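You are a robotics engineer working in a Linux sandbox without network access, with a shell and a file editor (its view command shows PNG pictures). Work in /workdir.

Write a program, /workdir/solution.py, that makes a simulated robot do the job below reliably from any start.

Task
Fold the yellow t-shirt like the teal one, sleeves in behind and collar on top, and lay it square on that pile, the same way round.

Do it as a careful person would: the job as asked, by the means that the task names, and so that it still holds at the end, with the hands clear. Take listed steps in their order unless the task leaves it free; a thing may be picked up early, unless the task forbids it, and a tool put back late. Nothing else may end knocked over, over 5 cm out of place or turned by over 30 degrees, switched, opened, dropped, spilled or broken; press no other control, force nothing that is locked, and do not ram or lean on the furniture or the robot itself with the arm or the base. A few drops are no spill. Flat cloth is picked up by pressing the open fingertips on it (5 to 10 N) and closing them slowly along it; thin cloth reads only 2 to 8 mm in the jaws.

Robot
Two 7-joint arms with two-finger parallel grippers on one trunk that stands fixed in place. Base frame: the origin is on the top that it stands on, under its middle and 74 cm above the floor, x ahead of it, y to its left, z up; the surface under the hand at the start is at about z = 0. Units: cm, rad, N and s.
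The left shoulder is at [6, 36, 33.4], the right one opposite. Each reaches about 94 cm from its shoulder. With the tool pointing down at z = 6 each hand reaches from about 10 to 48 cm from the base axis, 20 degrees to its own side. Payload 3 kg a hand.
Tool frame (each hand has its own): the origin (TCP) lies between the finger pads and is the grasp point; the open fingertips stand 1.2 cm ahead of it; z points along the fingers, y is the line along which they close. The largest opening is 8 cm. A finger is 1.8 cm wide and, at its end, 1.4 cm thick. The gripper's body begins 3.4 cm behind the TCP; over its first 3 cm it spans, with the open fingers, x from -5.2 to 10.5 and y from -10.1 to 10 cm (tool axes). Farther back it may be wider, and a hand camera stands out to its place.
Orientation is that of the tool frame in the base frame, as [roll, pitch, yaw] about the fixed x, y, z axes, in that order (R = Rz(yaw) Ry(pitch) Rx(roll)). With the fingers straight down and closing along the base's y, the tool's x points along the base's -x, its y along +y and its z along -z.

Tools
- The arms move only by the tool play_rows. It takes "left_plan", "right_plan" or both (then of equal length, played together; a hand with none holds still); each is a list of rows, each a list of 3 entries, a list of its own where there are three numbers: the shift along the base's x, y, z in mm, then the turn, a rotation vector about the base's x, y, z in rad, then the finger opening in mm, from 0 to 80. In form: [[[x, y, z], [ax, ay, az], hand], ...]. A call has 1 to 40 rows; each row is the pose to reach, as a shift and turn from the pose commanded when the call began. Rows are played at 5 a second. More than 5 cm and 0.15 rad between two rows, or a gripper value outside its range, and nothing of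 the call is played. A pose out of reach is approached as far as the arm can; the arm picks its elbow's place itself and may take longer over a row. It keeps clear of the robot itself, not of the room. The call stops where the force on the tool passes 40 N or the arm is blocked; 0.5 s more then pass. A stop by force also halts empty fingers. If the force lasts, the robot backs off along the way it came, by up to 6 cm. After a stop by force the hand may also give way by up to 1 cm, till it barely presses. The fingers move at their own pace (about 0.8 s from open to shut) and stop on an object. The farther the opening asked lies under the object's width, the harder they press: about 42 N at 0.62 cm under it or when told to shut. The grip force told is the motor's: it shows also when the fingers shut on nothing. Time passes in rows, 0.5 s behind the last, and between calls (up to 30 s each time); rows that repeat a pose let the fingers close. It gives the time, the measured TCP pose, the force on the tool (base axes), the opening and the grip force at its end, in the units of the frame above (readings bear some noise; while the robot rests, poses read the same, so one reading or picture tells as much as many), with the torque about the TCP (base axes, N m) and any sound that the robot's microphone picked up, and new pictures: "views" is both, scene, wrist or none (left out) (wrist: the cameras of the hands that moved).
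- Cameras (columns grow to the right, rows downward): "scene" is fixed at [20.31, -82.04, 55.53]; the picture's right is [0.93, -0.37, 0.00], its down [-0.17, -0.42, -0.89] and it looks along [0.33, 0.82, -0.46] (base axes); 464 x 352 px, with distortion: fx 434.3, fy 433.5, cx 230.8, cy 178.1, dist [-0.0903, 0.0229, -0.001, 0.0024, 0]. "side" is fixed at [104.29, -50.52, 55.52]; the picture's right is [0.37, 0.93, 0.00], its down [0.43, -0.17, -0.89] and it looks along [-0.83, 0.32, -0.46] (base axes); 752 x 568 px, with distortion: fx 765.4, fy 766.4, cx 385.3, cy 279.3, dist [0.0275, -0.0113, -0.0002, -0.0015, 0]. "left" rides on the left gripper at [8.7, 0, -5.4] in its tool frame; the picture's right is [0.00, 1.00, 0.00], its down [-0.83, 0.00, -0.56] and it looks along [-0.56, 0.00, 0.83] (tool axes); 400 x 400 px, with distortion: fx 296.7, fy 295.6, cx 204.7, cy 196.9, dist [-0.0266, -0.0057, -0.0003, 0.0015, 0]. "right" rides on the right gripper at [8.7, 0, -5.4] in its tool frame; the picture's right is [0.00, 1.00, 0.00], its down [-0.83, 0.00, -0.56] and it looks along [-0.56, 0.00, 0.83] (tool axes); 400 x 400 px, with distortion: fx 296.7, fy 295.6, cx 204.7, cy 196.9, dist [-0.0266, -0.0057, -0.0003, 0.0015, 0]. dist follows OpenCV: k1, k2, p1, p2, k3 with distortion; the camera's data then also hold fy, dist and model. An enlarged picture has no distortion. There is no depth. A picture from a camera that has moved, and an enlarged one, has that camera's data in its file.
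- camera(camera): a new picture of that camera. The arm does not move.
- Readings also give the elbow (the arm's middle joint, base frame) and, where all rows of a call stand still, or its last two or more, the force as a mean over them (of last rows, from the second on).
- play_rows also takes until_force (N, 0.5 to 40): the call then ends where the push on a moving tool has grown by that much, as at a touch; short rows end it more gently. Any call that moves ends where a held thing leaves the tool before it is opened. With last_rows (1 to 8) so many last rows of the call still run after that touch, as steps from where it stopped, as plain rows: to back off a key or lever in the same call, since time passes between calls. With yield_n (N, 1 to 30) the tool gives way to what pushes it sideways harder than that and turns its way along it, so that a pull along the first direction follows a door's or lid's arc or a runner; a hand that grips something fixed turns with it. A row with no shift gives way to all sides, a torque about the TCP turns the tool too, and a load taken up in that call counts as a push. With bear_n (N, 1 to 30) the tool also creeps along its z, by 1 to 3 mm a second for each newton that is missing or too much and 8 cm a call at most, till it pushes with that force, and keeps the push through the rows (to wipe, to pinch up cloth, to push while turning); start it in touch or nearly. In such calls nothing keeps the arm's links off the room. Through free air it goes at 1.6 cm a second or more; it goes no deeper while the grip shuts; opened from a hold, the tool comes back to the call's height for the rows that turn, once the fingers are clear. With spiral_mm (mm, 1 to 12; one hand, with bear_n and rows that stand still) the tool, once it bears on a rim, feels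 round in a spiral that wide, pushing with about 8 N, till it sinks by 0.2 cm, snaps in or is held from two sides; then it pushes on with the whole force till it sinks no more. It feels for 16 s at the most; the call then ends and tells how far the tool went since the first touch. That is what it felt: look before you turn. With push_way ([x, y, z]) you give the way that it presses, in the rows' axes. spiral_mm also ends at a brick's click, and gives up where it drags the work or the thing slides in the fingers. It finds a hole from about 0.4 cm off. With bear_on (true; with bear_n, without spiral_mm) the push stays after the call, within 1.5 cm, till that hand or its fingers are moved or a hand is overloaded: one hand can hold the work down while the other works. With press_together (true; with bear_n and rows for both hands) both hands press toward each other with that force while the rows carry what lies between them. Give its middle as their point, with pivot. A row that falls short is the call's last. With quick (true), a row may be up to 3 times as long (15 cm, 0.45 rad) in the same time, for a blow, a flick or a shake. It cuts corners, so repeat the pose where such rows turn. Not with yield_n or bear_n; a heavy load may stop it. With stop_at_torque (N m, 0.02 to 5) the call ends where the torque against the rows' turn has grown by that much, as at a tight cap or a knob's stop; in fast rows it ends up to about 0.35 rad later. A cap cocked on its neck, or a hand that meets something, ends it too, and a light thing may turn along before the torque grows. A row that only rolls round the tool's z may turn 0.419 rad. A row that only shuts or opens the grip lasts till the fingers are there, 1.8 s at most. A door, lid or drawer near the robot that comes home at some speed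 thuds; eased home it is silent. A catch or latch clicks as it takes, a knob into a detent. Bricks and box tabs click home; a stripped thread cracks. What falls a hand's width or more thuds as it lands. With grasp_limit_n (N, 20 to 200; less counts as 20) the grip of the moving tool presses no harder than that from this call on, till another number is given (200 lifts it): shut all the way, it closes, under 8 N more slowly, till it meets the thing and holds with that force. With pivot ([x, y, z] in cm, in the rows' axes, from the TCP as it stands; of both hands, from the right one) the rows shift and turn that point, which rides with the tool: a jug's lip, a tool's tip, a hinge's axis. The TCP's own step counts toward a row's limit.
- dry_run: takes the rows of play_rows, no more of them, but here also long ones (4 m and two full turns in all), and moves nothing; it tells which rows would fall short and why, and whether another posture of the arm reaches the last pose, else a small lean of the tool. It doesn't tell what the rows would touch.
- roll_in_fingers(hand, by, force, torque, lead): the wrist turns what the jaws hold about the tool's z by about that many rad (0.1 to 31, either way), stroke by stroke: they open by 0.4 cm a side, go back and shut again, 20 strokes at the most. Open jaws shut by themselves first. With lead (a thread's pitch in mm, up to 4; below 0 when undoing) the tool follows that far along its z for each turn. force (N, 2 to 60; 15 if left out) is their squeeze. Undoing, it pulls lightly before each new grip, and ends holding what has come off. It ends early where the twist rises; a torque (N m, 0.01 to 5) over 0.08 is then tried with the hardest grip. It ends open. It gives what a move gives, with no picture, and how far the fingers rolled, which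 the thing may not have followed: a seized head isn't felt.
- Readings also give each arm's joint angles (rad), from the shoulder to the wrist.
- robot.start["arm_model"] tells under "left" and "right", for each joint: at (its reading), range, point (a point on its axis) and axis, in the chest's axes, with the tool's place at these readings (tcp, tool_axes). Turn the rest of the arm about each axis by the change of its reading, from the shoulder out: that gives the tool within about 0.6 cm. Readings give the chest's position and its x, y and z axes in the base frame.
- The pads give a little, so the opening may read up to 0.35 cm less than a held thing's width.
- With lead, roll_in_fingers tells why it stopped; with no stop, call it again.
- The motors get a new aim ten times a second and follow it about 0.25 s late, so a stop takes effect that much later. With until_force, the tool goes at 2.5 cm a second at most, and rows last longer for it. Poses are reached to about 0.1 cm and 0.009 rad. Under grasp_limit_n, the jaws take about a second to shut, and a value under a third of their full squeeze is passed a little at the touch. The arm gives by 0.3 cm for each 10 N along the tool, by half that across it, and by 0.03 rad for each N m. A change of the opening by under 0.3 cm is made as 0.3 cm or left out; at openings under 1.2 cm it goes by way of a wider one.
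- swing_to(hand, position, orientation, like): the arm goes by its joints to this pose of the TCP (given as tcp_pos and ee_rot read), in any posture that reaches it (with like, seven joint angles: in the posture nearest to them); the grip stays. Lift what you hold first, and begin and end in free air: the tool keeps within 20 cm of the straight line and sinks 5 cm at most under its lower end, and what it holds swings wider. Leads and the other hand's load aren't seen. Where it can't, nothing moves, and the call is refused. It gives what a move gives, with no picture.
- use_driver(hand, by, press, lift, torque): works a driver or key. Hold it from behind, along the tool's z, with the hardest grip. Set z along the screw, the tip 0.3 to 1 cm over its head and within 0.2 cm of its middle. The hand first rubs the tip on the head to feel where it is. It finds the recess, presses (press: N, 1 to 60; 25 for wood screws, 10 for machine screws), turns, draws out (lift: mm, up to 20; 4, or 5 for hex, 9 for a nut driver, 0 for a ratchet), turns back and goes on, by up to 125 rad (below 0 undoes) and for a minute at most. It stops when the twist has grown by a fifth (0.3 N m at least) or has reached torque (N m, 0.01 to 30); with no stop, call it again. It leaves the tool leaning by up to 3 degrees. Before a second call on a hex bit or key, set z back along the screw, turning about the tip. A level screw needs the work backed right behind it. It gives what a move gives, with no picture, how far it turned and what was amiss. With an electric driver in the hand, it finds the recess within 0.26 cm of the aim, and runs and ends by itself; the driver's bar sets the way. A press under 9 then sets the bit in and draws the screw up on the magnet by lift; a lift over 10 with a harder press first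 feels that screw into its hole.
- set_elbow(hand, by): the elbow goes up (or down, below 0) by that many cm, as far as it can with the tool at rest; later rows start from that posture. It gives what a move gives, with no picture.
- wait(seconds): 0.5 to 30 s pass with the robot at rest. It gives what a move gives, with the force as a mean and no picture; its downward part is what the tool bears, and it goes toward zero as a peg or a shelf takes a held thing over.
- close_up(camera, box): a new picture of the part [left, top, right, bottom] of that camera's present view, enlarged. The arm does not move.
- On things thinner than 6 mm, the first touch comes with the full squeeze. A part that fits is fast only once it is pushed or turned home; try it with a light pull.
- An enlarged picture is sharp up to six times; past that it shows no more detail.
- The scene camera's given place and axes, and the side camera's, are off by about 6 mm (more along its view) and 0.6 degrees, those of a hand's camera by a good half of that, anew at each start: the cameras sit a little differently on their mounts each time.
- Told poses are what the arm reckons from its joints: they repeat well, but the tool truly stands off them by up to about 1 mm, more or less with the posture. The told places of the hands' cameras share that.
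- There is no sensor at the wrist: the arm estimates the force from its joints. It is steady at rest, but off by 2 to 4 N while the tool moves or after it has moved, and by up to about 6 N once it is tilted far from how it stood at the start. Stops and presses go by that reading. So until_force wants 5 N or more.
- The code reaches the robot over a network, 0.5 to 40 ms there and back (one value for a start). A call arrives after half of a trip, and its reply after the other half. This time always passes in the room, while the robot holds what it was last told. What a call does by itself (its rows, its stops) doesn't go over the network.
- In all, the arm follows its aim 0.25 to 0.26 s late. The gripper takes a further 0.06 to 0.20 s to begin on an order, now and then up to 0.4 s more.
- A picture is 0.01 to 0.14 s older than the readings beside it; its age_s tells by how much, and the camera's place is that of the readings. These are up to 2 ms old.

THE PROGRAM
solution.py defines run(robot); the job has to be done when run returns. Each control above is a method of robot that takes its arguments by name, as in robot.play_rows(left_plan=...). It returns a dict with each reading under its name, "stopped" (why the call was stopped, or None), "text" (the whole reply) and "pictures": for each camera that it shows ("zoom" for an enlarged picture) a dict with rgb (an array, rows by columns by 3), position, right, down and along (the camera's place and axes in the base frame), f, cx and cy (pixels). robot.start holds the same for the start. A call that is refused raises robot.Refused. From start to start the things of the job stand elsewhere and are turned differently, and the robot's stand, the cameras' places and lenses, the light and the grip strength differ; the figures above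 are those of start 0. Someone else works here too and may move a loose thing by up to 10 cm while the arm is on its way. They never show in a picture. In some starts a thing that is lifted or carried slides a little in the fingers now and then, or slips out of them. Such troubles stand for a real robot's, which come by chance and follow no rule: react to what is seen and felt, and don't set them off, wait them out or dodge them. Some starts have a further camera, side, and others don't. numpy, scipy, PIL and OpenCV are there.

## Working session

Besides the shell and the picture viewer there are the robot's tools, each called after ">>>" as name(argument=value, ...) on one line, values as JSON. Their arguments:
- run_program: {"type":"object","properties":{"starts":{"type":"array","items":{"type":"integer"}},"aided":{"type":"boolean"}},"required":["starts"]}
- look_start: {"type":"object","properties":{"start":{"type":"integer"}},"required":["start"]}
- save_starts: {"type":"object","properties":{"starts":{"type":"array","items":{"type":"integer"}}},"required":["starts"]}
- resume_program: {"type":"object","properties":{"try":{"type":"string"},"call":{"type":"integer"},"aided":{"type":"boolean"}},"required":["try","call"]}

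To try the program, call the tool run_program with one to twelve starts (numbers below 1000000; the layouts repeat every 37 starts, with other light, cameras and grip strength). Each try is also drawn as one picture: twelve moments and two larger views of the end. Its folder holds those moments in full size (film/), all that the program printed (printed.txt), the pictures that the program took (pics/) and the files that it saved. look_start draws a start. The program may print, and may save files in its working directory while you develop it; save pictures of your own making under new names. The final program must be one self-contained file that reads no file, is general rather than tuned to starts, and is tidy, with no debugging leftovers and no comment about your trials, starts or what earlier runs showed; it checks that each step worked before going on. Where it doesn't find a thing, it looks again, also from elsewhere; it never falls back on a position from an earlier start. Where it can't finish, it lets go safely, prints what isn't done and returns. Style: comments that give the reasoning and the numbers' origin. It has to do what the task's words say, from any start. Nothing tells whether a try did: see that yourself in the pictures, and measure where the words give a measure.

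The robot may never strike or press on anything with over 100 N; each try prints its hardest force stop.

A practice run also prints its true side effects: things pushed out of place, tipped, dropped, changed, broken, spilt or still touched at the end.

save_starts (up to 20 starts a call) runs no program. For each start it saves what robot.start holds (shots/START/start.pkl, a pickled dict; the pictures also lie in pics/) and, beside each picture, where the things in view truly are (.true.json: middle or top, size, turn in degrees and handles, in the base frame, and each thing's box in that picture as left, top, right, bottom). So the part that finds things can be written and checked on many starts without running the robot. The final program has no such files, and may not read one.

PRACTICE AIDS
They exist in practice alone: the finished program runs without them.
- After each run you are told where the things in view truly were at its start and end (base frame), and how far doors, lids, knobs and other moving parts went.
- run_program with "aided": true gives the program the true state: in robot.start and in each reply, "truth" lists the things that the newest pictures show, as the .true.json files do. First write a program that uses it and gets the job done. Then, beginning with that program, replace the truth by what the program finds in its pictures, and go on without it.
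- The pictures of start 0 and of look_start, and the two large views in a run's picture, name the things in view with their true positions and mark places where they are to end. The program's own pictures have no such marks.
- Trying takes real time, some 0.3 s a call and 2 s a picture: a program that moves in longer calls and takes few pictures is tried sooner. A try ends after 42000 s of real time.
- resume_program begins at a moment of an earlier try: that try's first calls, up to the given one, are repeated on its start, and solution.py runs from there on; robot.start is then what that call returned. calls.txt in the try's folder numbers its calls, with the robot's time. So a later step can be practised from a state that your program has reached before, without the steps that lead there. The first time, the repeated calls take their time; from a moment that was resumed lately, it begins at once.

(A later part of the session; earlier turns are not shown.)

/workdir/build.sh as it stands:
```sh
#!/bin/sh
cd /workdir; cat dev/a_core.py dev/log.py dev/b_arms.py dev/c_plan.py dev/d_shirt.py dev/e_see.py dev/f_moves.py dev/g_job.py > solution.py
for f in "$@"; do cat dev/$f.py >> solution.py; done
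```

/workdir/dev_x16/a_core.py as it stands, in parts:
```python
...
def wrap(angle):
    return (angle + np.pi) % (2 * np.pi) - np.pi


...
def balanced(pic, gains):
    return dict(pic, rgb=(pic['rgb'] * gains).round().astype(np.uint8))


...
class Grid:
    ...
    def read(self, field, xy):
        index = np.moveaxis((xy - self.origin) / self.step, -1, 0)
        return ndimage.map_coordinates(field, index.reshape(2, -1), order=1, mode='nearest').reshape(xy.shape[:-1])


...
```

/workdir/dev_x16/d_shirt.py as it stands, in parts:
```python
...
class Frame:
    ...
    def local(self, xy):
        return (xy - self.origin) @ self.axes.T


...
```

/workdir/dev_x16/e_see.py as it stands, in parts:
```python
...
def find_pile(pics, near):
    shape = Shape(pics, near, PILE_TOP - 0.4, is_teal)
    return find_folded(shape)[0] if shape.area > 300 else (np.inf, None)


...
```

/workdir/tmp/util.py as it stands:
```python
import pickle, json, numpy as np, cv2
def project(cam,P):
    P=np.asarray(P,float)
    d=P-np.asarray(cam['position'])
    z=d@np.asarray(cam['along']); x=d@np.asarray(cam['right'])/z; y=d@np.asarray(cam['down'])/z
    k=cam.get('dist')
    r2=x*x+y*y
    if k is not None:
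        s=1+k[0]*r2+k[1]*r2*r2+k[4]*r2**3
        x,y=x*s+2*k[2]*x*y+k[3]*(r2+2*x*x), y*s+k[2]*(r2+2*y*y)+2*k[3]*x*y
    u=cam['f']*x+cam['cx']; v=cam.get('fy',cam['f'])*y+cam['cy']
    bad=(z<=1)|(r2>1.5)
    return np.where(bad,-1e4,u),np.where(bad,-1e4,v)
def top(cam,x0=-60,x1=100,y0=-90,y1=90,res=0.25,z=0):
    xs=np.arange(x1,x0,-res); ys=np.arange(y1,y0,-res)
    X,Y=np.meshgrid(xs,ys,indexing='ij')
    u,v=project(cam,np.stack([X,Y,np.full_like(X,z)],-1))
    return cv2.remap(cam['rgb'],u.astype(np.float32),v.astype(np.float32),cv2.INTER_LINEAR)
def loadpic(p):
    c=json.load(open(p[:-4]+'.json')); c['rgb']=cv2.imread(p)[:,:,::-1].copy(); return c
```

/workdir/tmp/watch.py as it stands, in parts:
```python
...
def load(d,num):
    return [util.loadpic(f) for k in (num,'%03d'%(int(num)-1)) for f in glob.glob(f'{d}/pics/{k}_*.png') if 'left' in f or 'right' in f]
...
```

View /workdir/tmp/a.png

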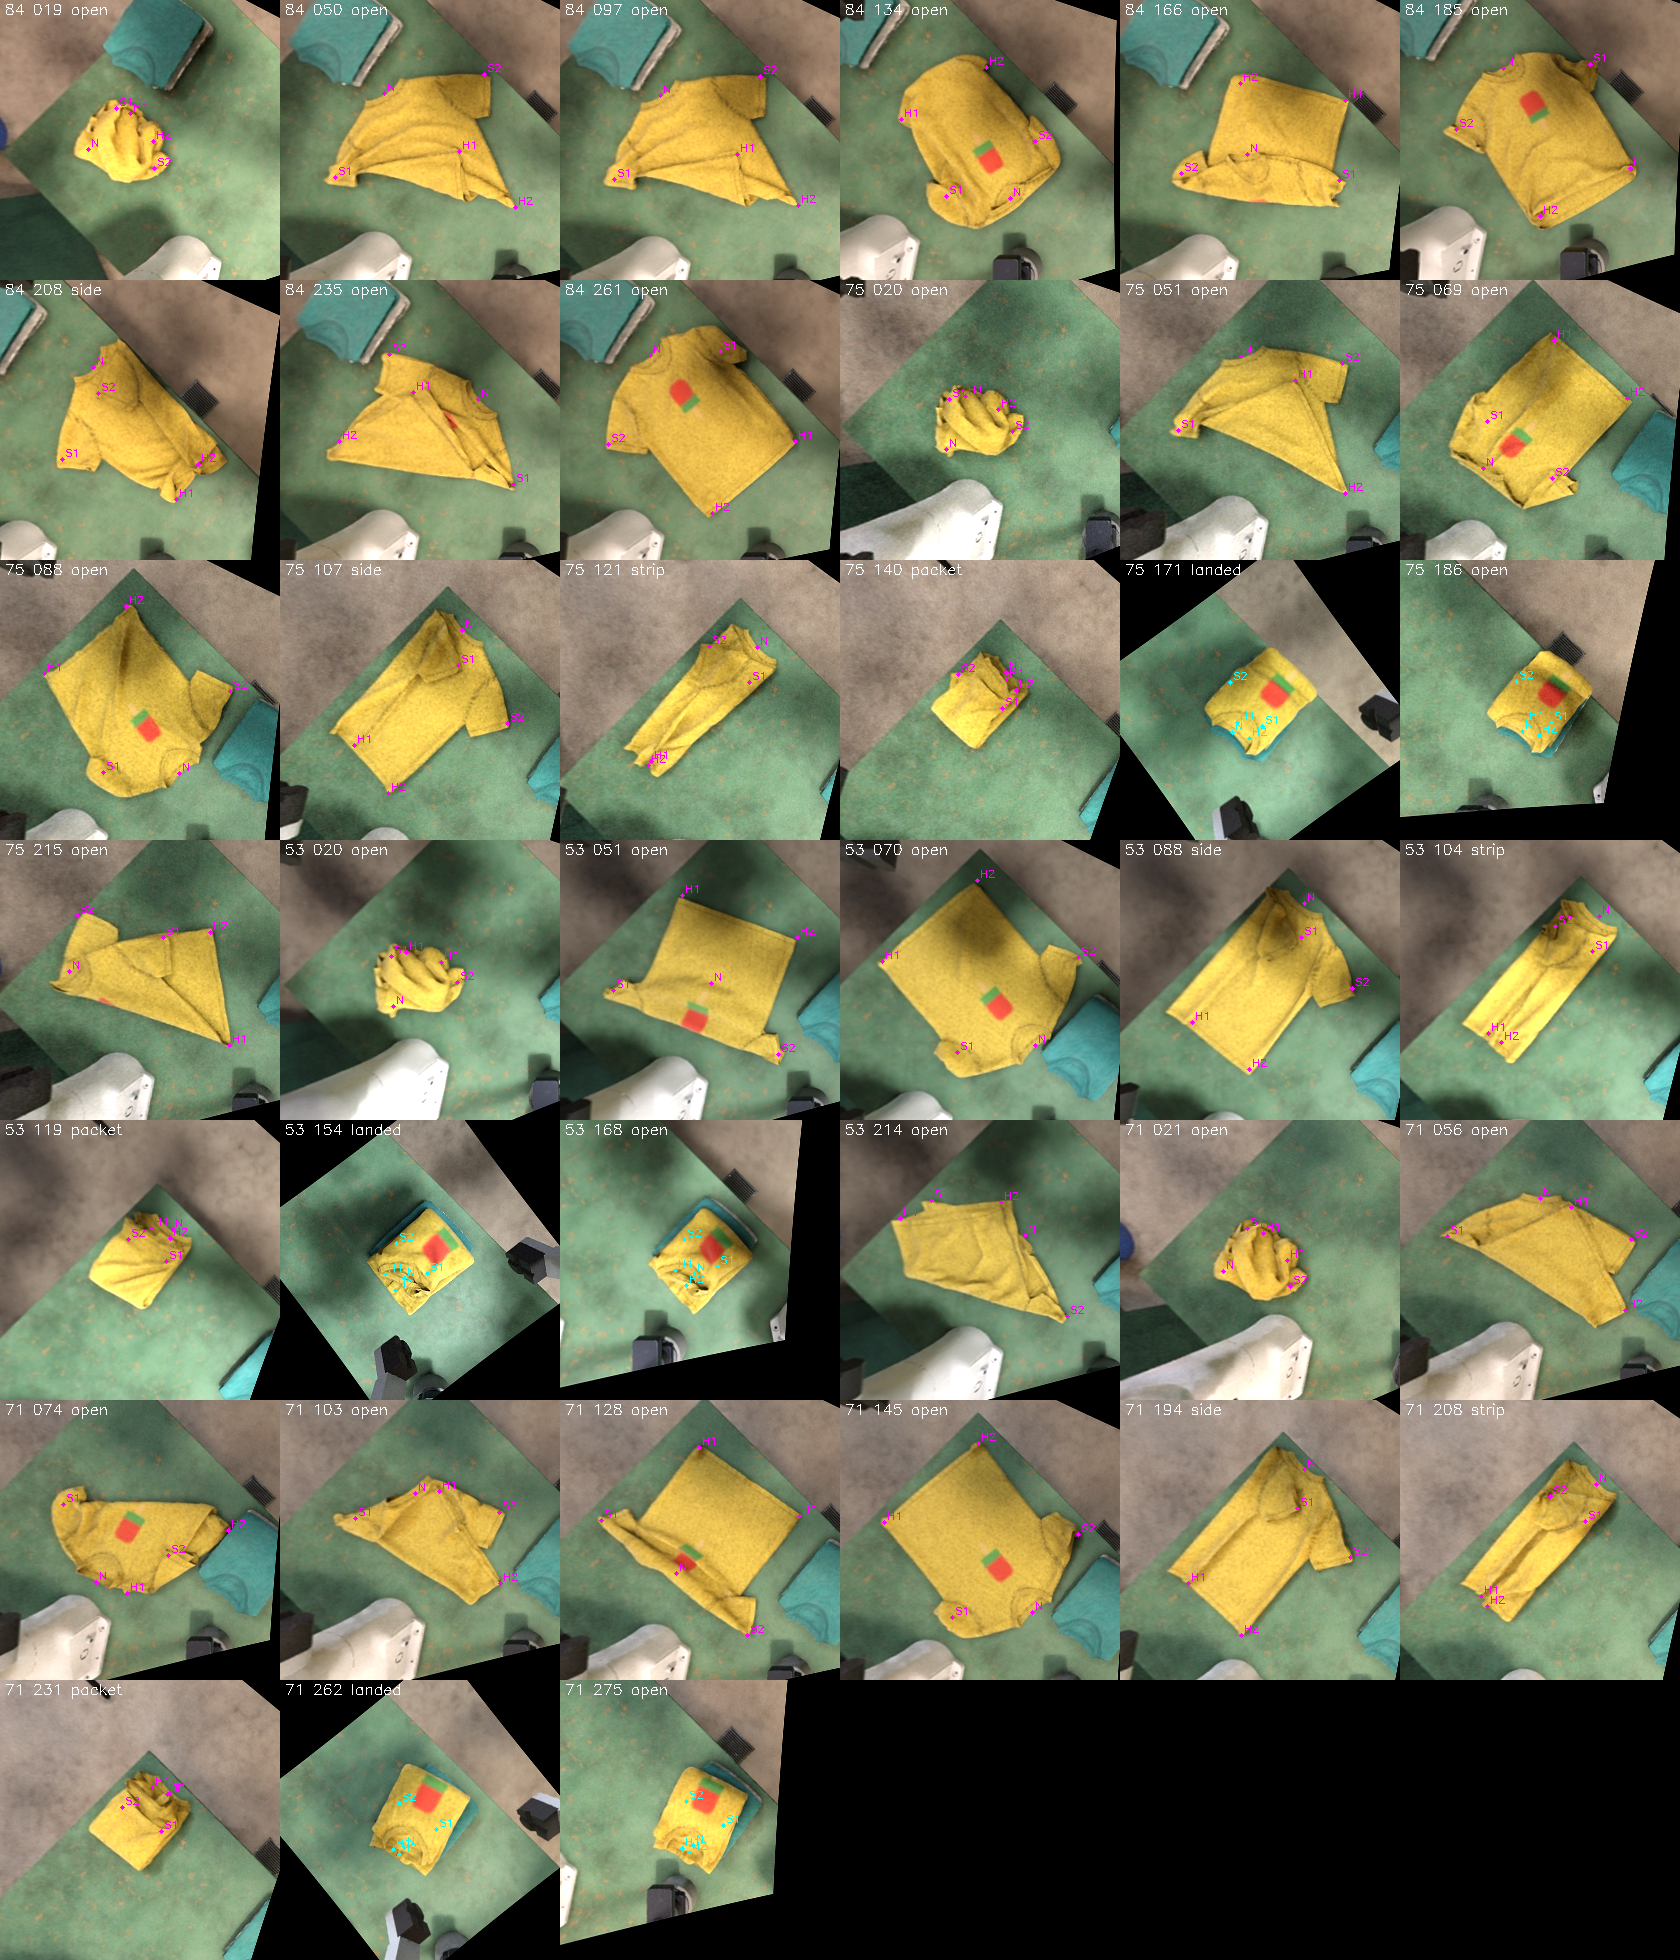

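```bash
cd /workdir; for s in 75 53 83; do echo "== $s"; awk '/^half-laid/{p=1} /^LANDED/{p=0} p' runs/029_start$s/log.txt | grep -v -E '^     \||TEAL|PICS|   dry|still|^packet|^strip' | sed -E 's/ e[0-9]+ q\[[^]]*\]//g; s/real=[0-9]+ //; s/, /,/g; s/F\[[^]]*\] //g' | cut -c1-230; done
```

```text
== 75
half-laid flaw 0.33 worst 1.4 near [-1.0,-1.1,-1.2,-1.4,-0.9,-0.8,-0.6,-0.3,-0.2,-0.1,-0.1,0.5] bottom [-0.2,0.4,0.0,0.2,0.1,-0.1,-0.4] far [-0.3,-0.1,-0.1,0.0,0.0,-0.0,0.2]
m64 t=202.9 rows=swing l:[30.2,32.4,16.0,-0.6,-0.5,0.3] w8.0  
m65 t=204.7 rows=swing r:[42.4,1.0,18.5,2.1,-0.0,0.0] w8.0  
plan cost 0.66 extra 0.0 tries 0 swings 1
m66 t=205.6 rows=2 l:[28.7,31.0,9.2,-0.6,-0.5,0.3] w5.49 r:[40.6,4.5,10.5,2.1,-0.0,-0.0] w5.49  
m67 t=207.0 rows=4 l:[24.8,33.6,1.8,-0.6,-0.5,0.3] w3.0 r:[40.4,4.5,1.7,2.1,0.0,0.0] w3.0  
m68 t=209.8 rows=4 l:[24.8,33.5,1.7,-0.6,-0.5,0.3] w0.4 r:[40.6,4.6,1.5,2.1,0.0,0.0] w0.42 {'bear_n': 8,'push_way': [0,0,-1]} stopped in row 3 (left hand): the force on the tool passed its limit at 40 N (the readings are from afte
m69 t=213.7 rows=16 l:[33.4,42.8,3.0,-0.0,-0.3,-0.1] w0.4 r:[61.4,25.3,3.5,2.6,0.2,0.2] w0.4  
m70 t=214.8 rows=1 l:[33.4,42.8,3.0,-0.0,-0.3,-0.1] w3.19 r:[61.4,25.3,3.4,2.6,0.2,0.2] w3.19  
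m71 t=216.4 rows=3 l:[36.8,43.6,14.5,-0.0,-0.3,-0.1] w8.0 r:[59.0,22.7,14.9,2.6,0.2,0.2] w8.0  
m72 t=218.2 rows=swing l:[43.8,38.5,48.4,-1.0,-0.1,0.2] w8.0  
m73 t=220.6 rows=swing r:[42.2,-1.0,50.9,1.3,0.0,0.0] w8.0  
LOOK strip TRUTH [[32.5,42.8,3.3],[33.5,41.9,0.8],[53.7,16.7,1.4],[63.1,27.1,2.1]] neck [62.7,14.8,0.2] open 0.41 top 3.3 corners [[36.8,47.9,1.5],[29.6,40.4,1.1],[57.5,10.2,0.4],[68.8,21.2,0.9]]
   pile inf None
area 591 print 0.0
m74 t=224.0 rows=swing l:[39.8,48.0,17.6,-2.3,-0.2,-0.2] w8.0  
m75 t=226.1 rows=swing r:[33.5,27.7,17.6,1.3,0.1,0.3] w8.0  
plan cost 0.94 extra 0.0 tries 0 swings 1
m76 t=227.3 rows=3 l:[40.0,49.6,10.1,-2.3,-0.2,-0.2] w5.49 r:[30.1,37.0,10.1,1.3,0.1,0.3] w5.49  
m77 t=228.6 rows=4 l:[38.1,47.6,2.0,-2.3,-0.2,-0.2] w4.01 r:[30.8,39.8,2.0,1.3,0.1,0.3] w3.99  
m78 t=231.1 rows=4 l:[38.0,47.6,1.4,-2.3,-0.2,-0.2] w0.19 r:[31.0,39.9,1.8,1.3,0.1,0.3] w0.29 {'bear_n': 8,'push_way': [0,0,-1]} 
REPINCH ['left'] [0.19]
m79 t=232.5 rows=2 l:[38.6,48.1,3.6,-2.3,-0.2,-0.2] w3.99  
m80 t=233.6 rows=3 l:[37.8,47.4,1.9,-2.3,-0.2,-0.2] w3.99  
m81 t=239.7 rows=4 l:[38.0,47.4,1.5,-2.3,-0.2,-0.2] w0.44 {'bear_n': 8,'push_way': [0,0,-1]} 
m82 t=243.8 rows=18 l:[61.9,24.7,3.9,-2.3,-0.2,-0.2] w0.44 r:[54.0,16.6,3.6,1.3,0.4,0.4] w0.29 ERR0.6  
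m83 t=249.4 rows=1 l:[61.9,24.7,3.9,-2.3,-0.2,-0.2] w2.03 r:[54.0,16.6,3.6,1.3,0.4,0.4] w1.98  
m84 t=251.6 rows=6 l:[66.5,24.4,15.5,-2.3,-0.2,-0.2] w7.96 r:[52.3,9.6,13.8,1.3,0.4,0.4] w7.96  
m85 t=254.3 rows=swing l:[47.6,34.7,48.9,-0.9,-0.1,0.2] w7.96  
m86 t=257.1 rows=swing r:[46.3,-5.2,50.6,1.2,0.0,0.0] w7.96  
LOOK packet TRUTH [[57.2,14.6,1.0],[60.0,17.2,1.8],[52.5,18.3,1.0],[61.3,29.5,2.1]] neck [61.7,17.1,0.2] open 0.22 top 4.5 corners [[67.3,23.7,0.9],[52.7,36.0,1.4],[42.2,25.5,0.4],[56.9,12.2,0.5]]
   pile inf None
area 305 print 0.0
m87 t=260.3 rows=swing l:[25.4,-16.9,19.3,-2.2,0.0,0.0] w7.96  
m88 t=262.7 rows=swing r:[36.5,-45.5,42.0,0.5,0.0,0.0] w7.96  
plan cost 0.16 extra 0.0 tries 0 swings 1
PUSH left [17.46,0.9] lean 0.0 yaw 1.57 at [-10.15,0.0]
m89 t=265.6 rows=10 l:[22.8,-21.9,2.3,-2.2,-0.0,-0.0] w7.96  
m90 t=268.1 rows=10 l:[31.7,-6.9,2.3,-2.2,-0.0,0.0] w7.96  
m91 t=269.4 rows=4 l:[30.8,-8.0,14.3,-2.2,0.0,0.0] w7.96  
m92 t=271.0 rows=swing l:[34.4,-1.1,36.7,-2.5,0.5,0.3] w7.96  
   pile 0.12 ([-0.3,-1.0],np.float64(-2.3))
PUSHED TRUTH [[57.2,14.6,1.0],[60.0,17.2,1.8],[52.5,18.3,1.0],[61.3,29.5,2.1]] neck [61.7,17.1,0.2] open 0.22 top 4.5 corners [[67.3,23.7,0.9],[52.7,36.0,1.4],[42.2,25.5,0.4],[56.9,12.2,0.5]]
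m93 t=273.7 rows=swing l:[46.8,35.5,48.7,-0.9,-0.1,0.2] w7.96  
m94 t=275.9 rows=swing r:[45.3,-4.2,50.7,1.2,0.0,0.0] w7.96  
LOOK packet TRUTH [[57.2,14.6,1.0],[60.0,17.2,1.8],[52.5,18.3,1.0],[61.3,29.5,2.1]] neck [61.7,17.1,0.2] open 0.22 top 4.5 corners [[67.3,23.7,0.9],[52.7,36.0,1.4],[42.2,25.5,0.4],[56.9,12.2,0.5]]
   pile 0.1 ([0.4,0.3],np.float64(0.5))
area 311 print 0.0
m95 t=280.3 rows=swing l:[51.7,37.8,18.1,-2.3,-0.2,-0.2] w7.96  
m96 t=282.5 rows=swing r:[42.3,17.7,17.7,0.8,0.2,0.2] w7.96  
plan cost 0.49 extra 0.1 tries 0 swings 1
m97 t=283.6 rows=3 l:[54.6,36.5,10.3,-2.3,-0.1,-0.2] w5.47 r:[42.0,22.9,10.0,0.8,0.2,0.2] w5.47  
m98 t=285.0 rows=4 l:[53.2,35.1,2.3,-2.3,-0.1,-0.2] w3.76 r:[43.9,25.0,2.3,0.8,0.2,0.2] w3.76  
m99 t=286.9 rows=4 l:[53.3,35.1,1.6,-2.3,-0.1,-0.2] w0.32 ERR0.6 r:[44.0,25.2,1.8,0.8,0.2,0.2] w0.63 {'bear_n': 8,'push_way': [0,0,-1]} 
REPINCH ['left'] [0.32]
m100 t=288.3 rows=2 l:[53.6,35.5,3.8,-2.3,-0.2,-0.2] w3.84  
m101 t=289.4 rows=3 l:[53.0,34.9,2.2,-2.3,-0.2,-0.2] w3.84  
m102 t=291.5 rows=4 l:[53.1,34.9,1.8,-2.3,-0.1,-0.2] w0.4 {'bear_n': 8,'push_way': [0,0,-1]} 
TRANSFER open end False
m103 t=295.2 rows=16 l:[26.9,17.8,28.3,-2.2,-0.0,0.0] w0.36 r:[18.6,6.8,28.0,0.9,0.1,0.3] w0.61  
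HANG TRUTH [[21.6,9.4,9.6],[25.5,12.3,10.6],[20.3,9.1,14.4],[30.8,18.4,19.0]] neck [22.5,14.6,8.1] open 0.09 top 29.6 corners [[31.4,18.4,20.0],[28.8,20.6,10.1],[17.4,5.8,26.2],[23.4,5.0,11.2]]
m104 t=299.2 rows=17 l:[49.4,0.3,7.0,-2.2,-0.0,0.0] w0.36 r:[40.8,-10.2,7.0,0.9,0.2,0.2] w0.61  
m105 t=300.4 rows=1 l:[49.4,0.4,6.9,-2.2,0.0,0.0] w3.17 r:[40.8,-10.3,6.9,0.9,0.2,0.2] w3.19  
m106 t=301.5 rows=3 l:[49.4,0.3,19.0,-2.2,-0.0,-0.0] w8.0 r:[38.0,-12.3,18.4,0.9,0.2,0.2] w7.96  
m107 t=303.8 rows=swing r:[36.5,-45.5,42.0,0.5,0.0,0.0] w7.96  
m108 t=305.3 rows=swing l:[34.9,-1.5,36.7,-2.5,0.5,0.3] w8.0  
LOOK landed TRUTH [[30.7,2.0,4.9],[34.6,5.1,5.2],[33.8,-1.5,6.1],[45.1,6.9,4.1]] neck [32.1,6.2,4.4] open 0.23 top 8.1 corners [[51.3,-3.0,6.1],[38.1,12.5,6.4],[27.4,1.2,5.0],[41.3,-12.4,6.1]]
area 367 print 32.31
== 53
half-laid flaw 0.23 worst 0.89 near [0.9,0.7,0.6,0.4,0.2,-0.0,-0.3,-0.5,-0.5,-0.6,-0.7,-0.8] bottom [0.4,0.4,0.2,0.0,-0.1,-0.1,-0.0] far [-0.1,-0.1,-0.2,-0.2,-0.2,-0.1,-0.1]
m53 t=182.5 rows=swing l:[28.1,25.5,16.0,-0.9,-0.3,0.4] w7.97  
m54 t=184.4 rows=swing r:[47.4,-2.9,18.5,2.2,-0.0,-0.0] w8.01  
plan cost 0.44 extra 0.0 tries 0 swings 1
m55 t=185.6 rows=3 l:[27.6,25.4,9.2,-0.9,-0.3,0.4] w5.47 r:[43.5,4.0,10.5,2.2,-0.0,-0.0] w5.51  
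m56 t=186.9 rows=4 l:[25.0,29.2,2.0,-0.9,-0.3,0.4] w2.98 r:[43.5,4.0,1.6,2.2,-0.0,-0.0] w2.99  
m57 t=193.1 rows=4 l:[24.8,29.2,1.7,-0.9,-0.3,0.4] w0.36 r:[43.6,4.1,1.5,2.2,0.0,0.0] w0.44 {'bear_n': 8,'push_way': [0,0,-1]} 
m58 t=196.7 rows=15 l:[32.4,39.7,2.7,-0.5,-0.3,-0.0] w0.2 r:[60.2,25.7,3.2,2.7,0.2,0.2] w0.41  
m59 t=197.8 rows=1 l:[32.4,39.7,2.7,-0.5,-0.3,-0.0] w3.2 r:[60.3,25.7,3.2,2.7,0.2,0.2] w3.2  
m60 t=199.1 rows=3 l:[36.0,40.2,14.2,-0.5,-0.3,-0.0] w7.97 r:[57.9,23.2,14.8,2.7,0.2,0.2] w7.96  
m61 t=200.9 rows=swing l:[43.9,38.5,48.5,-1.0,-0.2,0.2] w7.97  
m62 t=203.3 rows=swing r:[42.5,-1.2,50.8,1.3,0.0,0.0] w7.96  
LOOK strip TRUTH [[32.1,40.4,1.5],[34.4,43.8,0.7],[55.7,17.0,1.3],[62.0,26.4,3.2]] neck [64.5,15.2,0.2] open 0.46 top 3.6 corners [[68.9,22.5,2.0],[37.7,48.6,1.4],[27.8,36.2,1.3],[60.6,10.1,0.9]]
   pile inf None
area 660 print 0.0
m63 t=207.0 rows=swing l:[39.0,54.3,18.1,-2.3,-0.1,-0.2] w7.97  
m64 t=209.2 rows=swing r:[36.0,31.1,17.7,1.4,0.1,0.3] w7.96  
plan cost 0.58 extra 0.0 tries 0 swings 1
m65 t=210.3 rows=3 l:[39.9,49.4,10.3,-2.3,-0.1,-0.2] w5.47 r:[28.5,33.5,10.1,1.4,0.1,0.3] w5.46  
m66 t=211.7 rows=4 l:[38.6,48.0,1.9,-2.3,-0.1,-0.2] w3.98 r:[29.1,36.3,1.9,1.4,0.1,0.3] w3.96  
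m67 t=213.8 rows=4 l:[38.7,47.8,1.5,-2.3,-0.1,-0.2] w0.48 r:[29.2,36.4,1.9,1.4,0.1,0.3] w0.36 {'bear_n': 8,'push_way': [0,0,-1]} 
m68 t=217.9 rows=18 l:[63.5,27.5,4.0,-2.3,-0.2,-0.2] w0.48 r:[53.3,15.4,3.9,1.4,0.0,0.2] w0.36  
m69 t=223.4 rows=1 l:[63.4,27.6,4.0,-2.3,-0.2,-0.2] w1.97 r:[53.3,15.3,3.8,1.4,0.0,0.2] w2.06  
m70 t=225.6 rows=6 l:[68.1,27.5,15.7,-2.3,-0.2,-0.2] w7.96 r:[55.5,10.2,15.5,1.4,0.0,0.2] w7.97  
m71 t=228.3 rows=swing l:[47.8,34.8,48.9,-0.9,-0.1,0.2] w7.96  
m72 t=230.3 rows=swing r:[46.5,-5.2,50.7,1.2,0.0,0.0] w7.97  
LOOK packet TRUTH [[61.1,16.3,1.8],[63.5,21.3,3.7],[55.1,17.4,1.1],[60.7,27.2,1.9]] neck [63.4,15.8,0.2] open 0.24 top 4.5 corners [[67.8,23.4,1.7],[52.1,35.6,1.7],[43.4,22.7,1.8],[59.7,10.5,0.8]]
   pile inf None
area 345 print 0.0
m73 t=233.7 rows=swing l:[20.0,-11.8,19.3,-2.3,0.0,0.0] w7.96  
m74 t=235.8 rows=swing r:[36.6,-45.5,42.0,0.5,0.0,0.0] w7.97  
plan cost 0.13 extra 0.0 tries 0 swings 1
PUSH left [17.76,-0.85] lean 0.0 yaw 1.57 at [-10.15,0.0]
m75 t=238.3 rows=10 l:[17.5,-16.9,2.3,-2.3,-0.0,-0.0] w7.96  
m76 t=240.9 rows=10 l:[29.0,-3.4,2.3,-2.3,0.0,0.0] w7.96  
m77 t=242.2 rows=4 l:[28.1,-4.5,14.3,-2.3,0.0,0.0] w7.96  
m78 t=243.9 rows=swing l:[32.7,1.4,36.6,-2.5,0.5,0.4] w7.96  
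   pile 0.11 ([-0.2,-0.8],np.float64(-2.2))
PUSHED TRUTH [[61.1,16.3,1.8],[63.5,21.3,3.7],[55.1,17.4,1.1],[60.7,27.2,1.9]] neck [63.4,15.8,0.2] open 0.24 top 4.5 corners [[67.8,23.4,1.7],[52.1,35.6,1.7],[43.4,22.7,1.8],[59.7,10.5,0.8]]
m79 t=246.0 rows=swing l:[47.1,35.1,48.9,-0.9,-0.1,0.2] w7.96  
m80 t=249.0 rows=swing r:[45.7,-4.8,50.7,1.2,0.0,0.0] w7.97  
LOOK packet TRUTH [[61.1,16.3,1.8],[63.5,21.3,3.7],[55.1,17.4,1.1],[60.7,27.2,1.9]] neck [63.4,15.8,0.2] open 0.24 top 4.5 corners [[67.8,23.4,1.7],[52.1,35.6,1.7],[43.4,22.7,1.8],[59.7,10.5,0.8]]
   pile 0.09 ([0.4,0.4],np.float64(-0.1))
area 346 print 0.0
m81 t=252.3 rows=swing l:[65.1,29.6,17.6,-2.2,-0.2,-0.3] w7.96  
m82 t=254.1 rows=swing r:[54.6,9.6,18.5,0.9,0.0,-0.0] w7.97  
plan cost 0.38 extra 0.09 tries 0 swings 1
m83 t=255.3 rows=2 l:[67.6,27.7,10.0,-2.2,-0.2,-0.3] w5.46 r:[56.6,13.1,10.5,0.9,-0.0,0.0] w5.47  
m84 t=256.7 rows=4 l:[65.9,25.4,2.3,-2.2,-0.2,-0.3] w4.96 r:[56.7,13.2,2.2,0.9,0.0,0.0] w4.96  
m85 t=262.8 rows=4 l:[65.9,25.4,1.4,-2.2,-0.2,-0.3] w0.36 ERR0.8 r:[56.6,13.3,2.1,0.9,0.0,-0.0] w0.51 {'bear_n': 8,'push_way': [0,0,-1]} 
REPINCH ['left','right'] [0.36,0.51]
m86 t=264.2 rows=2 l:[66.4,26.0,3.6,-2.2,-0.2,-0.3] w4.98 r:[56.5,13.1,4.2,0.9,-0.0,-0.0] w4.96  
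m87 t=265.4 rows=3 l:[65.8,25.2,2.3,-2.2,-0.2,-0.3] w4.98 r:[56.8,13.4,2.3,0.9,-0.0,0.0] w4.96  
m88 t=271.5 rows=4 l:[65.8,25.3,1.4,-2.2,-0.2,-0.3] w0.41 ERR0.8 r:[56.7,13.4,2.2,0.9,0.0,0.0] w0.71 {'bear_n': 8,'push_way': [0,0,-1]} 
REPINCH ['left'] [0.41]
m89 t=272.9 rows=2 l:[66.2,25.8,3.6,-2.2,-0.2,-0.3] w5.05  
m90 t=274.0 rows=3 l:[65.7,25.1,2.3,-2.2,-0.2,-0.3] w5.05  
m91 t=278.3 rows=4 l:[65.6,25.0,1.4,-2.2,-0.2,-0.3] w0.41 ERR0.8 {'bear_n': 8,'push_way': [0,0,-1]} 
TRANSFER open end True
m92 t=282.7 rows=15 l:[51.5,-1.0,24.9,-2.4,0.0,0.0] w0.41 r:[40.6,-11.8,24.7,0.8,0.2,0.2] w0.66  
HANG TRUTH [[44.3,-10.7,25.1],[49.5,-5.4,25.7],[42.6,-10.4,19.7],[48.6,-1.4,19.7]] neck [47.3,-9.5,24.2] open 0.09 top 27.5 corners [[52.1,-4.1,24.1],[46.5,1.6,9.3],[36.4,-9.9,13.2],[43.3,-13.6,23.6]]
m93 t=285.6 rows=12 l:[38.3,12.5,6.9,-2.4,-0.0,0.0] w0.41 r:[27.3,1.9,6.9,0.8,0.2,0.2] w0.7  
m94 t=286.6 rows=1 l:[38.4,12.6,6.9,-2.4,-0.0,0.0] w2.01 r:[27.3,1.8,6.9,0.8,0.2,0.2] w1.99  
m95 t=288.6 rows=5 l:[36.2,14.6,18.9,-2.4,0.0,0.0] w8.01 r:[23.1,2.1,18.6,0.8,0.2,0.2] w7.99  
m96 t=291.4 rows=swing r:[36.6,-45.5,42.1,0.5,0.0,-0.0] w7.99  
m97 t=293.1 rows=swing l:[33.2,1.2,36.7,-2.5,0.5,0.4] w8.01  
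LOOK landed TRUTH [[26.9,9.3,5.3],[31.0,11.9,5.6],[31.2,1.0,5.6],[38.9,9.0,5.2]] neck [29.9,6.9,7.7] open 0.23 top 9.0 corners [[34.4,15.6,5.1],[22.0,5.8,4.7],[34.6,-9.0,6.0],[46.8,1.2,6.0]]
area 296 print 13.69
== 83
half-laid flaw 0.42 worst 0.69 near [-0.0,-0.1,-0.2,-0.3,-0.2,-0.1,-0.2,-0.1,-0.4,-0.5,-0.4,-0.3] bottom [-0.7,-0.6,-0.5,-0.4,-0.4,-0.2,-0.2] far [-0.0,0.1,0.1,0.3,0.3,0.4,0.5]
m45 t=161.6 rows=swing l:[22.9,-13.3,18.4,-0.4,0.0,0.0] w7.96  
m46 t=164.7 rows=swing r:[53.9,-32.3,18.5,2.8,0.0,0.0] w7.99  
plan cost 0.01 extra 0.0 tries 0 swings 1
m47 t=165.7 rows=2 l:[20.9,-16.8,10.5,-0.4,-0.0,0.0] w5.48 r:[52.0,-28.8,10.5,2.8,-0.0,0.0] w5.51  
m48 t=167.1 rows=4 l:[21.0,-16.9,1.6,-0.4,-0.0,-0.0] w2.96 r:[51.9,-28.8,1.6,2.8,-0.0,-0.0] w3.0  
m49 t=168.9 rows=4 l:[21.0,-16.9,1.4,-0.4,0.0,0.0] w0.26 r:[52.0,-28.9,1.5,2.8,0.0,0.0] w0.26 {'bear_n': 8,'push_way': [0,0,-1]} 
m50 t=172.8 rows=17 l:[40.5,8.1,3.1,-0.9,-0.0,-0.0] w0.26 r:[60.8,-17.5,2.8,2.2,-0.0,-0.0] w0.26  
m51 t=173.9 rows=1 l:[40.4,8.1,3.1,-0.9,-0.0,0.0] w3.15 r:[60.7,-17.6,2.7,2.2,-0.0,-0.0] w3.15  
m52 t=175.2 rows=3 l:[40.5,8.0,15.1,-0.9,-0.0,-0.0] w7.99 r:[60.7,-17.6,14.8,2.2,0.0,-0.0] w7.99  
m53 t=177.4 rows=swing l:[39.2,17.2,49.7,-1.3,-0.0,0.1] w7.99  
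m54 t=179.6 rows=swing r:[39.4,-21.7,49.4,1.3,-0.0,-0.1] w7.99  
LOOK strip TRUTH [[62.7,-16.9,1.6],[60.5,-18.3,1.8],[40.2,9.4,2.6],[32.3,-1.1,1.6]] neck [28.0,6.9,0.2] open 0.46 top 3.0 corners [[57.6,-24.0,0.4],[66.7,-13.0,0.7],[34.7,13.3,1.8],[23.5,4.1,0.6]]
   pile inf None
area 666 print 0.0
m55 t=182.8 rows=swing l:[64.8,-7.4,18.4,-2.2,-0.1,-0.1] w7.99  
m56 t=184.9 rows=swing r:[54.4,-28.2,18.4,0.9,0.1,0.1] w7.99  
plan cost 0.24 extra 0.0 tries 0 swings 1
m57 t=186.1 rows=3 l:[66.2,-11.6,10.5,-2.2,-0.1,-0.1] w5.48 r:[56.9,-23.9,10.4,0.9,0.1,0.1] w5.51  
m58 t=187.5 rows=4 l:[65.7,-12.4,1.8,-2.2,-0.1,-0.1] w4.0 r:[57.6,-23.2,1.9,0.9,0.1,0.1] w4.0  
m59 t=189.4 rows=4 l:[65.7,-12.5,1.5,-2.2,-0.1,-0.1] w0.41 r:[57.6,-23.0,1.6,0.9,0.1,0.1] w0.44 {'bear_n': 8,'push_way': [0,0,-1]} 
m60 t=193.8 rows=19 l:[38.9,8.8,3.7,-2.3,0.0,-0.0] w0.41 r:[29.9,-2.0,3.9,0.9,0.2,0.2] w0.44  
m61 t=194.9 rows=1 l:[38.9,8.9,3.6,-2.3,-0.0,-0.0] w2.0 r:[29.9,-2.1,3.9,0.9,0.2,0.2] w2.04  
m62 t=197.8 rows=6 l:[36.2,11.0,15.6,-2.3,-0.0,-0.0] w7.96 r:[25.2,-2.7,15.3,0.9,0.2,0.2] w7.99  
m63 t=200.1 rows=swing l:[34.5,20.3,49.4,-1.4,-0.0,0.1] w7.96  
m64 t=203.0 rows=swing r:[34.5,-18.1,49.6,1.4,-0.0,-0.1] w7.99  
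LOOK packet TRUTH [[32.6,6.7,0.8],[31.2,4.2,0.6],[41.6,8.4,1.8],[33.5,-2.3,1.3]] neck [29.1,5.6,0.2] open 0.24 top 4.0 corners [[41.4,-12.1,1.9],[51.2,-0.4,1.5],[35.8,12.1,1.7],[24.7,2.6,0.6]]
   pile 0.25 ([0.0,0.0],np.float64(0.5))
area 343 print 0.0
m65 t=205.6 rows=swing l:[36.6,45.5,42.0,-0.5,0.0,0.0] w7.96  
m66 t=208.6 rows=swing r:[27.6,-64.4,18.4,0.8,0.2,0.2] w7.99  
plan cost 0.37 extra 0.12 tries 0 swings 1
PUSH right [0.1,11.09] lean 0.25 yaw 0.0 at [-0.01,-12.45]
m67 t=211.2 rows=10 r:[24.2,-59.7,1.9,0.8,0.2,0.2] w7.99  
m68 t=213.1 rows=7 r:[31.8,-51.7,1.9,0.8,0.2,0.2] w7.99  
m69 t=214.4 rows=4 r:[28.7,-54.8,13.5,0.8,0.2,0.2] w7.99  
m70 t=217.2 rows=swing r:[44.1,-40.6,36.7,0.6,-0.5,-0.3] w7.99  
   pile 0.12 ([0.3,-0.2],np.float64(2.4))
PUSHED TRUTH [[32.6,6.7,0.8],[31.2,4.2,0.6],[41.6,8.4,1.8],[33.5,-2.3,1.3]] neck [29.1,5.6,0.2] open 0.24 top 4.0 corners [[41.4,-12.1,1.9],[51.2,-0.4,1.5],[35.8,12.1,1.7],[24.7,2.6,0.6]]
m71 t=219.4 rows=swing l:[35.6,19.3,49.4,-1.4,-0.0,0.1] w7.96  
m72 t=221.3 rows=swing r:[35.5,-19.2,49.4,1.4,-0.0,-0.1] w7.99  
LOOK packet TRUTH [[32.6,6.7,0.8],[31.2,4.2,0.6],[41.6,8.4,1.8],[33.5,-2.3,1.3]] neck [29.1,5.6,0.2] open 0.24 top 4.0 corners [[41.4,-12.1,1.9],[51.2,-0.4,1.5],[35.8,12.1,1.7],[24.7,2.6,0.6]]
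   pile 0.16 ([-0.1,0.7],np.float64(0.1))
area 340 print 0.0
m73 t=224.2 rows=swing l:[52.7,3.3,18.0,-2.2,-0.1,-0.2] w7.96  
m74 t=226.3 rows=swing r:[39.2,-14.6,18.5,0.9,-0.0,-0.0] w7.99  
plan cost 0.28 extra 0.08 tries 0 swings 1
m75 t=227.2 rows=2 l:[51.6,1.9,10.3,-2.2,-0.1,-0.2] w5.48 r:[41.2,-11.2,10.5,0.9,0.0,-0.0] w5.51  
m76 t=228.6 rows=4 l:[50.4,0.5,2.2,-2.2,-0.1,-0.2] w3.77 r:[41.2,-11.1,2.2,0.9,0.0,0.0] w3.81  
m77 t=230.6 rows=4 l:[50.5,0.4,1.7,-2.2,-0.1,-0.2] w0.52 r:[41.2,-11.1,1.9,0.9,-0.0,0.0] w0.59 {'bear_n': 8,'push_way': [0,0,-1]} 
TRANSFER open end False
m78 t=234.9 rows=19 l:[48.6,-22.2,29.0,-0.8,0.3,-0.4] w0.41 r:[60.3,-33.0,29.0,2.4,0.0,0.0] w0.55  
HANG TRUTH [[50.5,-27.7,10.9],[54.8,-30.3,10.1],[47.1,-23.9,14.8],[58.1,-31.0,14.4]] neck [55.9,-29.0,7.2] open 0.07 top 30.2 corners [[56.3,-36.3,11.8],[60.8,-32.5,22.3],[48.8,-22.2,12.4],[45.4,-28.5,13.0]]
m79 t=238.7 rows=16 l:[29.3,-43.5,6.9,-0.7,0.2,-0.5] w0.41 r:[40.7,-54.6,6.9,2.4,-0.2,0.2] w0.55  
m80 t=244.2 rows=1 l:[29.2,-43.5,6.9,-0.7,0.2,-0.5] w3.22 r:[40.7,-54.6,6.9,2.4,-0.2,0.2] w3.26  
m81 t=245.9 rows=3 l:[27.6,-37.5,17.1,-0.7,0.1,-0.5] w7.96 r:[42.9,-56.6,18.6,2.4,-0.2,0.2] w7.99  
m82 t=249.2 rows=swing l:[36.6,45.5,42.0,-0.5,0.0,0.0] w7.96  
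m83 t=252.3 rows=swing r:[41.4,-38.5,36.7,1.5,-0.0,-0.6] w7.99  
LOOK landed TRUTH [[42.4,-35.9,4.8],[47.6,-39.2,4.7],[37.3,-34.9,6.0],[47.0,-43.6,5.6]] neck [49.0,-36.5,4.3] open 0.26 top 7.8 corners [[39.2,-56.0,6.0],[54.1,-40.7,5.5],[41.3,-30.2,4.9],[27.9,-46.1,6.5]]
area 377 print 31.44
```

```bash
cd /workdir; cat > tmp/t100.py <<'E'
import sys,re,ast,numpy as np
for d in sys.argv[1:]:
    teal=None; rows=[]
    L=open(d+'/log.txt').read().split('\n')
    for i,l in enumerate(L):
        m=re.match(r'LOOK (landed|home) TRUTH (\[\[.*?\]\]) neck (\[.*?\]) open (\S+) top (\S+) corners (.*)',l)
        if m:
            near=[x for x in L[i-3:i+4] if re.match(r'LOOK \w+ TEAL ',x)]
            prev=[x for x in L[:i+4] if re.search(r' TEAL \[',x)]
            t=re.search(r'TEAL (\[.*?\]) (\S+)',(near or prev)[-1]); c=np.array(ast.literal_eval(t[1]))[:2]; a=np.radians(float(t[2])+90)
            ax=np.array([[np.sin(a),-np.cos(a)],[np.cos(a),np.sin(a)]])
            loc=lambda p:np.round((np.array(p)[...,:2]-c)@ax.T,1).tolist()
            print(d[-7:],m[1],'fresh' if near else 'old','top',m[5],'neck',loc(ast.literal_eval(m[3])),'corners',loc(ast.literal_eval(m[6])),'own',loc(ast.literal_eval(m[2])))
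        if l.startswith('LANDED'): print('    ',l[:150])
E
python tmp/t100.py runs/029_start{74,83,92,78,75}; grep -m3 TEAL runs/029_start75/log.txt; python - <<'E'
import json,glob
f=sorted(glob.glob('/workdir/shots/0/pics/*true.json'))[:1] or sorted(glob.glob('/workdir/shots/*/*/*true.json'))[:1]
print(f, json.dumps(json.load(open(f[0])))[:2500])
E
```

```text
start74 landed fresh top 7.8 neck [1.8, 11.0] corners [[8.3, 11.1], [-6.8, 10.7], [-8.3, -10.2], [7.4, -9.9]] own [[-3.0, 6.4], [5.9, 6.6], [-6.4, 4.4], [6.2, 4.3]]
     LANDED own [[-8.66, -13.43], [9.39, 10.56]] whole [[-8.82, -12.53], [9.38, 10.86]] off 1.98 size [18.04, 23.99] jut 1.3
     LANDED own [[-8.66, -13.43], [9.39, 10.56]] whole [[-8.82, -12.53], [9.38, 10.86]] off 1.98 size [18.04, 23.99] jut 1.3
start74 home fresh top 7.8 neck [1.7, 11.0] corners [[7.4, -10.0], [8.1, 11.2], [-7.5, 10.2], [-8.2, -10.3]] own [[-3.2, 6.4], [5.9, 6.6], [-6.4, 4.3], [6.1, 4.4]]
     LANDED own [[-8.94, -13.85], [9.1, 10.85]] whole [[-9.02, -13.19], [9.37, 10.29]] off 2.4 size [18.04, 24.71] jut 1.39
start83 landed fresh top 7.8 neck [1.6, 10.2] corners [[8.1, -10.7], [8.2, 10.7], [-8.3, 9.3], [-6.9, -11.4]] own [[-3.6, 6.0], [2.5, 7.2], [-7.9, 3.2], [5.1, 3.7]]
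     LANDED own [[-8.3, -13.38], [8.9, 10.26]] whole [[-8.5, -12.43], [9.09, 10.5]] off 1.93 size [17.19, 23.65] jut 0.55
     LANDED own [[-8.3, -13.38], [8.9, 10.26]] whole [[-8.5, -12.43], [9.09, 10.5]] off 1.93 size [17.19, 23.65] jut 0.55
start83 home fresh top 7.8 neck [1.7, 10.1] corners [[7.9, -10.8], [8.3, 10.6], [-8.3, 9.4], [-7.0, -11.4]] own [[-3.5, 6.0], [2.5, 7.2], [-8.0, 3.2], [5.0, 3.6]]
     LANDED own [[-8.34, -13.66], [8.79, 10.23]] whole [[-8.57, -12.78], [8.99, 10.15]] off 2.21 size [17.12, 23.89] jut 0.65
start92 landed fresh top 7.5 neck [-0.0, 10.1] corners [[7.7, -10.8], [6.5, 11.0], [-9.9, 9.0], [-7.8, -11.2]] own [[-4.0, 6.0], [3.5, 6.6], [-7.2, 2.0], [4.7, 4.7]]
     LANDED own [[-10.4, -13.42], [7.94, 10.33]] whole [[-9.86, -12.42], [8.08, 10.58]] off 1.97 size [18.35, 23.75] jut 1.52
start78 landed fresh top 8.0 neck [0.9, 11.8] corners [[8.7, 11.9], [-9.1, 11.0], [-6.9, -10.0], [7.7, -9.7]] own [[-2.2, 6.1], [8.8, 5.2], [-5.7, 4.7], [5.2, 6.6]]
     LANDED own [[-8.57, -11.59], [11.33, 10.83]] whole [[-8.76, -11.47], [10.41, 11.07]] off 1.88 size [19.9, 22.43] jut 2.31
start75 landed fresh top 8.1 neck [0.4, 7.6] corners [[5.3, -13.1], [9.0, 6.9], [-6.5, 8.1], [-8.3, -11.2]] own [[-3.8, 6.1], [1.1, 5.0], [-4.5, 1.5], [9.1, -2.0]]
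     LANDED own [[-9.51, -15.06], [9.02, 8.29]] whole [[-9.28, -13.91], [9.14, 9.67]] off 3.61 size [18.53, 23.35] jut 1.58
PUSHED TEAL [27.8, -13.9, 3.1] 56.0
PUSHED TEALW [27.6, -14.1, 1.0] 55.0
WATCH cone TEAL [27.8, -13.9, 3.1] 56.0
['/workdir/shots/0/pics/000_left.true.json'] {"time_s": 0.0, "things": [{"name": "yellow t-shirt", "centre": [46.7, -24.5, 2.8], "corners": [[51.3, -34.8, 1.1], [59.2, -22.5, 0.7], [41.9, -15.8, 3.8], [34.9, -22.6, 1.3]], "top_z": 7.3, "own_corners": [[40.4, -26.3, 0.2], [47.5, -32.2, 0.2], [51.5, -32.9, 0.1], [38.7, -19.8, 0.1]], "lies_open": 0.21, "neck": [56.3, -21.0, 0.2], "box": [-4, -11, 96, 157]}, {"name": "folded teal t-shirt", "centre": [27.4, -47.6, 3.1], "size": [18.9, 22.9, 2.1], "yaw": -47.0, "tilt": 0, "foot_top_z": [2.1, 4.2]}, {"name": "folded white t-shirt", "centre": [27.2, -47.6, 1.0], "size": [18.9, 22.9, 2.1], "yaw": -50.0, "tilt": 0, "foot_top_z": [-0.2, 2.2]}]}
```

```bash
cd /workdir; ./build.sh x16; cat > tmp/t101.py <<'E'
import sys,re,ast,os,numpy as np,glob
sys.path.insert(0,'/workdir/tmp'); sys.path.insert(0,'/workdir')
os.chdir('/workdir/tmp')
from solution import *
import util
def load(d,num,n):
    return [util.loadpic(f) for k in [('%03d'%(int(num)-j)) for j in range(n)] for f in glob.glob(f'{d}/pics/{k}_*.png') if 'left' in f or 'right' in f]
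for d in sys.argv[1:]:
    d='/workdir/'+d
    L=open(d+'/log.txt').read().split('\n')
    g=[l for l in L if l.startswith('gains')][0]; gl,gr=[np.array(ast.literal_eval(x)) for x in re.findall(r'\[.*?\]',g)]
    for i,l in enumerate(L):
        m=re.match(r'(PUSHED|LOOK packet|SURVEY) PICS (\d+)',l)
        if not m: continue
        t=[re.search(r'TEAL (\[.*?\]) (\S+)',x) for x in L[i:i+4] if ' TEAL ' in x] or [re.search(r'TEAL (\[.*?\]) (\S+)',x) for x in L[:i] if ' TEAL ' in x][-1:]
        if not t: continue
        t=t[0]; true=Frame(np.array(ast.literal_eval(t[1]))[:2],np.radians(float(t[2])+90))
        pics=load(d,m[2],1 if m[1]=='PUSHED' else 2)
        pics=[balanced(p,gl if 'left' in p.get('file','') else gr) for p in pics]
        flaw,pile=find_pile(pics,true.origin)
        if pile is not None: print(d[-7:],m[1],round(flaw,2),true.local(pile.origin).round(2),round(np.degrees(wrap(4*(pile.angle-true.angle))/4),1),'cam',[true.local(np.array(p['position'][:2])).round().tolist() for p in pics])
E
python tmp/t101.py runs/029_start{74,83,92,78,75,61,62,64,48,53,71}
```

```text
start74 LOOK packet 0.22 [-0.25  1.1 ] 2.0 cam [[-13.0, 18.0], [-52.0, 55.0]]
start74 PUSHED 0.12 [0.05 0.02] 0.9 cam [[0.0, -1.0]]
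start74 LOOK packet 0.23 [-0.15  0.36] 0.5 cam [[-10.0, 3.0], [-49.0, 41.0]]
start83 LOOK packet 0.36 [0.37 0.34] 1.7 cam [[-17.0, 18.0], [-56.0, 56.0]]
start83 PUSHED 0.12 [ 0.32 -0.44] 0.9 cam [[0.0, -0.0]]
start83 LOOK packet 0.42 [0.35 0.58] 2.4 cam [[-16.0, 7.0], [-53.0, 46.0]]
start92 LOOK packet 0.28 [-0.08  0.24] 2.6 cam [[-9.0, 18.0], [-46.0, 57.0]]
start92 PUSHED 0.14 [0.19 0.15] 1.1 cam [[1.0, -0.0]]
start92 LOOK packet 0.13 [-0.27  0.12] 1.5 cam [[-7.0, -0.0], [-40.0, 42.0]]
start78 LOOK packet 0.23 [0.64 1.61] 2.2 cam [[-10.0, 20.0], [-48.0, 58.0]]
start78 PUSHED 0.12 [-0.35 -0.27] 1.3 cam [[2.0, -0.0]]
start78 PUSHED 0.1 [ 0.27 -0.33] 0.7 cam [[-1.0, 3.0]]
start78 LOOK packet 0.26 [0.24 0.86] 1.5 cam [[-9.0, 4.0], [-51.0, 38.0]]
start75 PUSHED 0.13 [-0.23 -0.2 ] 0.7 cam [[0.0, 1.0]]
start75 PUSHED 0.12 [-0.17 -0.8 ] 0.9 cam [[0.0, 0.0]]
start75 LOOK packet 0.1 [ 0.2  -0.44] 0.9 cam [[-8.0, -12.0], [34.0, 22.0]]
start61 LOOK packet 0.25 [-0.38  1.22] 2.5 cam [[-12.0, 21.0], [-47.0, 61.0]]
start61 PUSHED 0.13 [0.94 0.32] 1.3 cam [[0.0, -0.0]]
start61 LOOK packet 0.16 [-0.56  0.49] 1.4 cam [[-10.0, -1.0], [-44.0, 41.0]]
start62 LOOK packet 0.26 [0.32 1.4 ] 1.3 cam [[-19.0, 19.0], [-53.0, 60.0]]
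start62 PUSHED 0.13 [ 0.49 -0.19] 0.1 cam [[-0.0, -0.0]]
start62 LOOK packet 0.27 [0.19 0.75] -0.2 cam [[-17.0, 1.0], [-51.0, 43.0]]
start64 LOOK packet 0.23 [-0.32  0.36] 2.3 cam [[-13.0, 20.0], [-50.0, 59.0]]
start64 PUSHED 0.12 [ 0.41 -0.49] 0.6 cam [[-0.0, -0.0]]
start64 LOOK packet 0.21 [-0.15 -0.14] -0.0 cam [[-13.0, -2.0], [-52.0, 36.0]]
start48 LOOK packet 0.3 [-0.67  0.6 ] 2.7 cam [[-10.0, 18.0], [-49.0, 56.0]]
start48 PUSHED 0.11 [-0.4   0.17] 0.7 cam [[-1.0, -1.0]]
start48 PUSHED 0.11 [-0.56  0.16] 0.8 cam [[1.0, -0.0]]
start48 LOOK packet 0.22 [-0.23 -0.23] 0.8 cam [[-7.0, -5.0], [-42.0, 36.0]]
start53 PUSHED 0.14 [0.29 0.59] 0.2 cam [[0.0, 1.0]]
start53 PUSHED 0.11 [-0.05 -0.08] 0.5 cam [[0.0, 1.0]]
start53 LOOK packet 0.1 [0.32 0.34] 0.1 cam [[-7.0, -16.0], [31.0, 23.0]]
start71 PUSHED 0.11 [-0.14 -0.59] 0.9 cam [[0.0, 1.0]]
start71 PUSHED 0.13 [-0.06 -0.64] 1.0 cam [[-0.0, -0.0]]
start71 LOOK packet 0.14 [ 0.36 -0.62] 0.5 cam [[-10.0, -19.0], [30.0, 17.0]]
```

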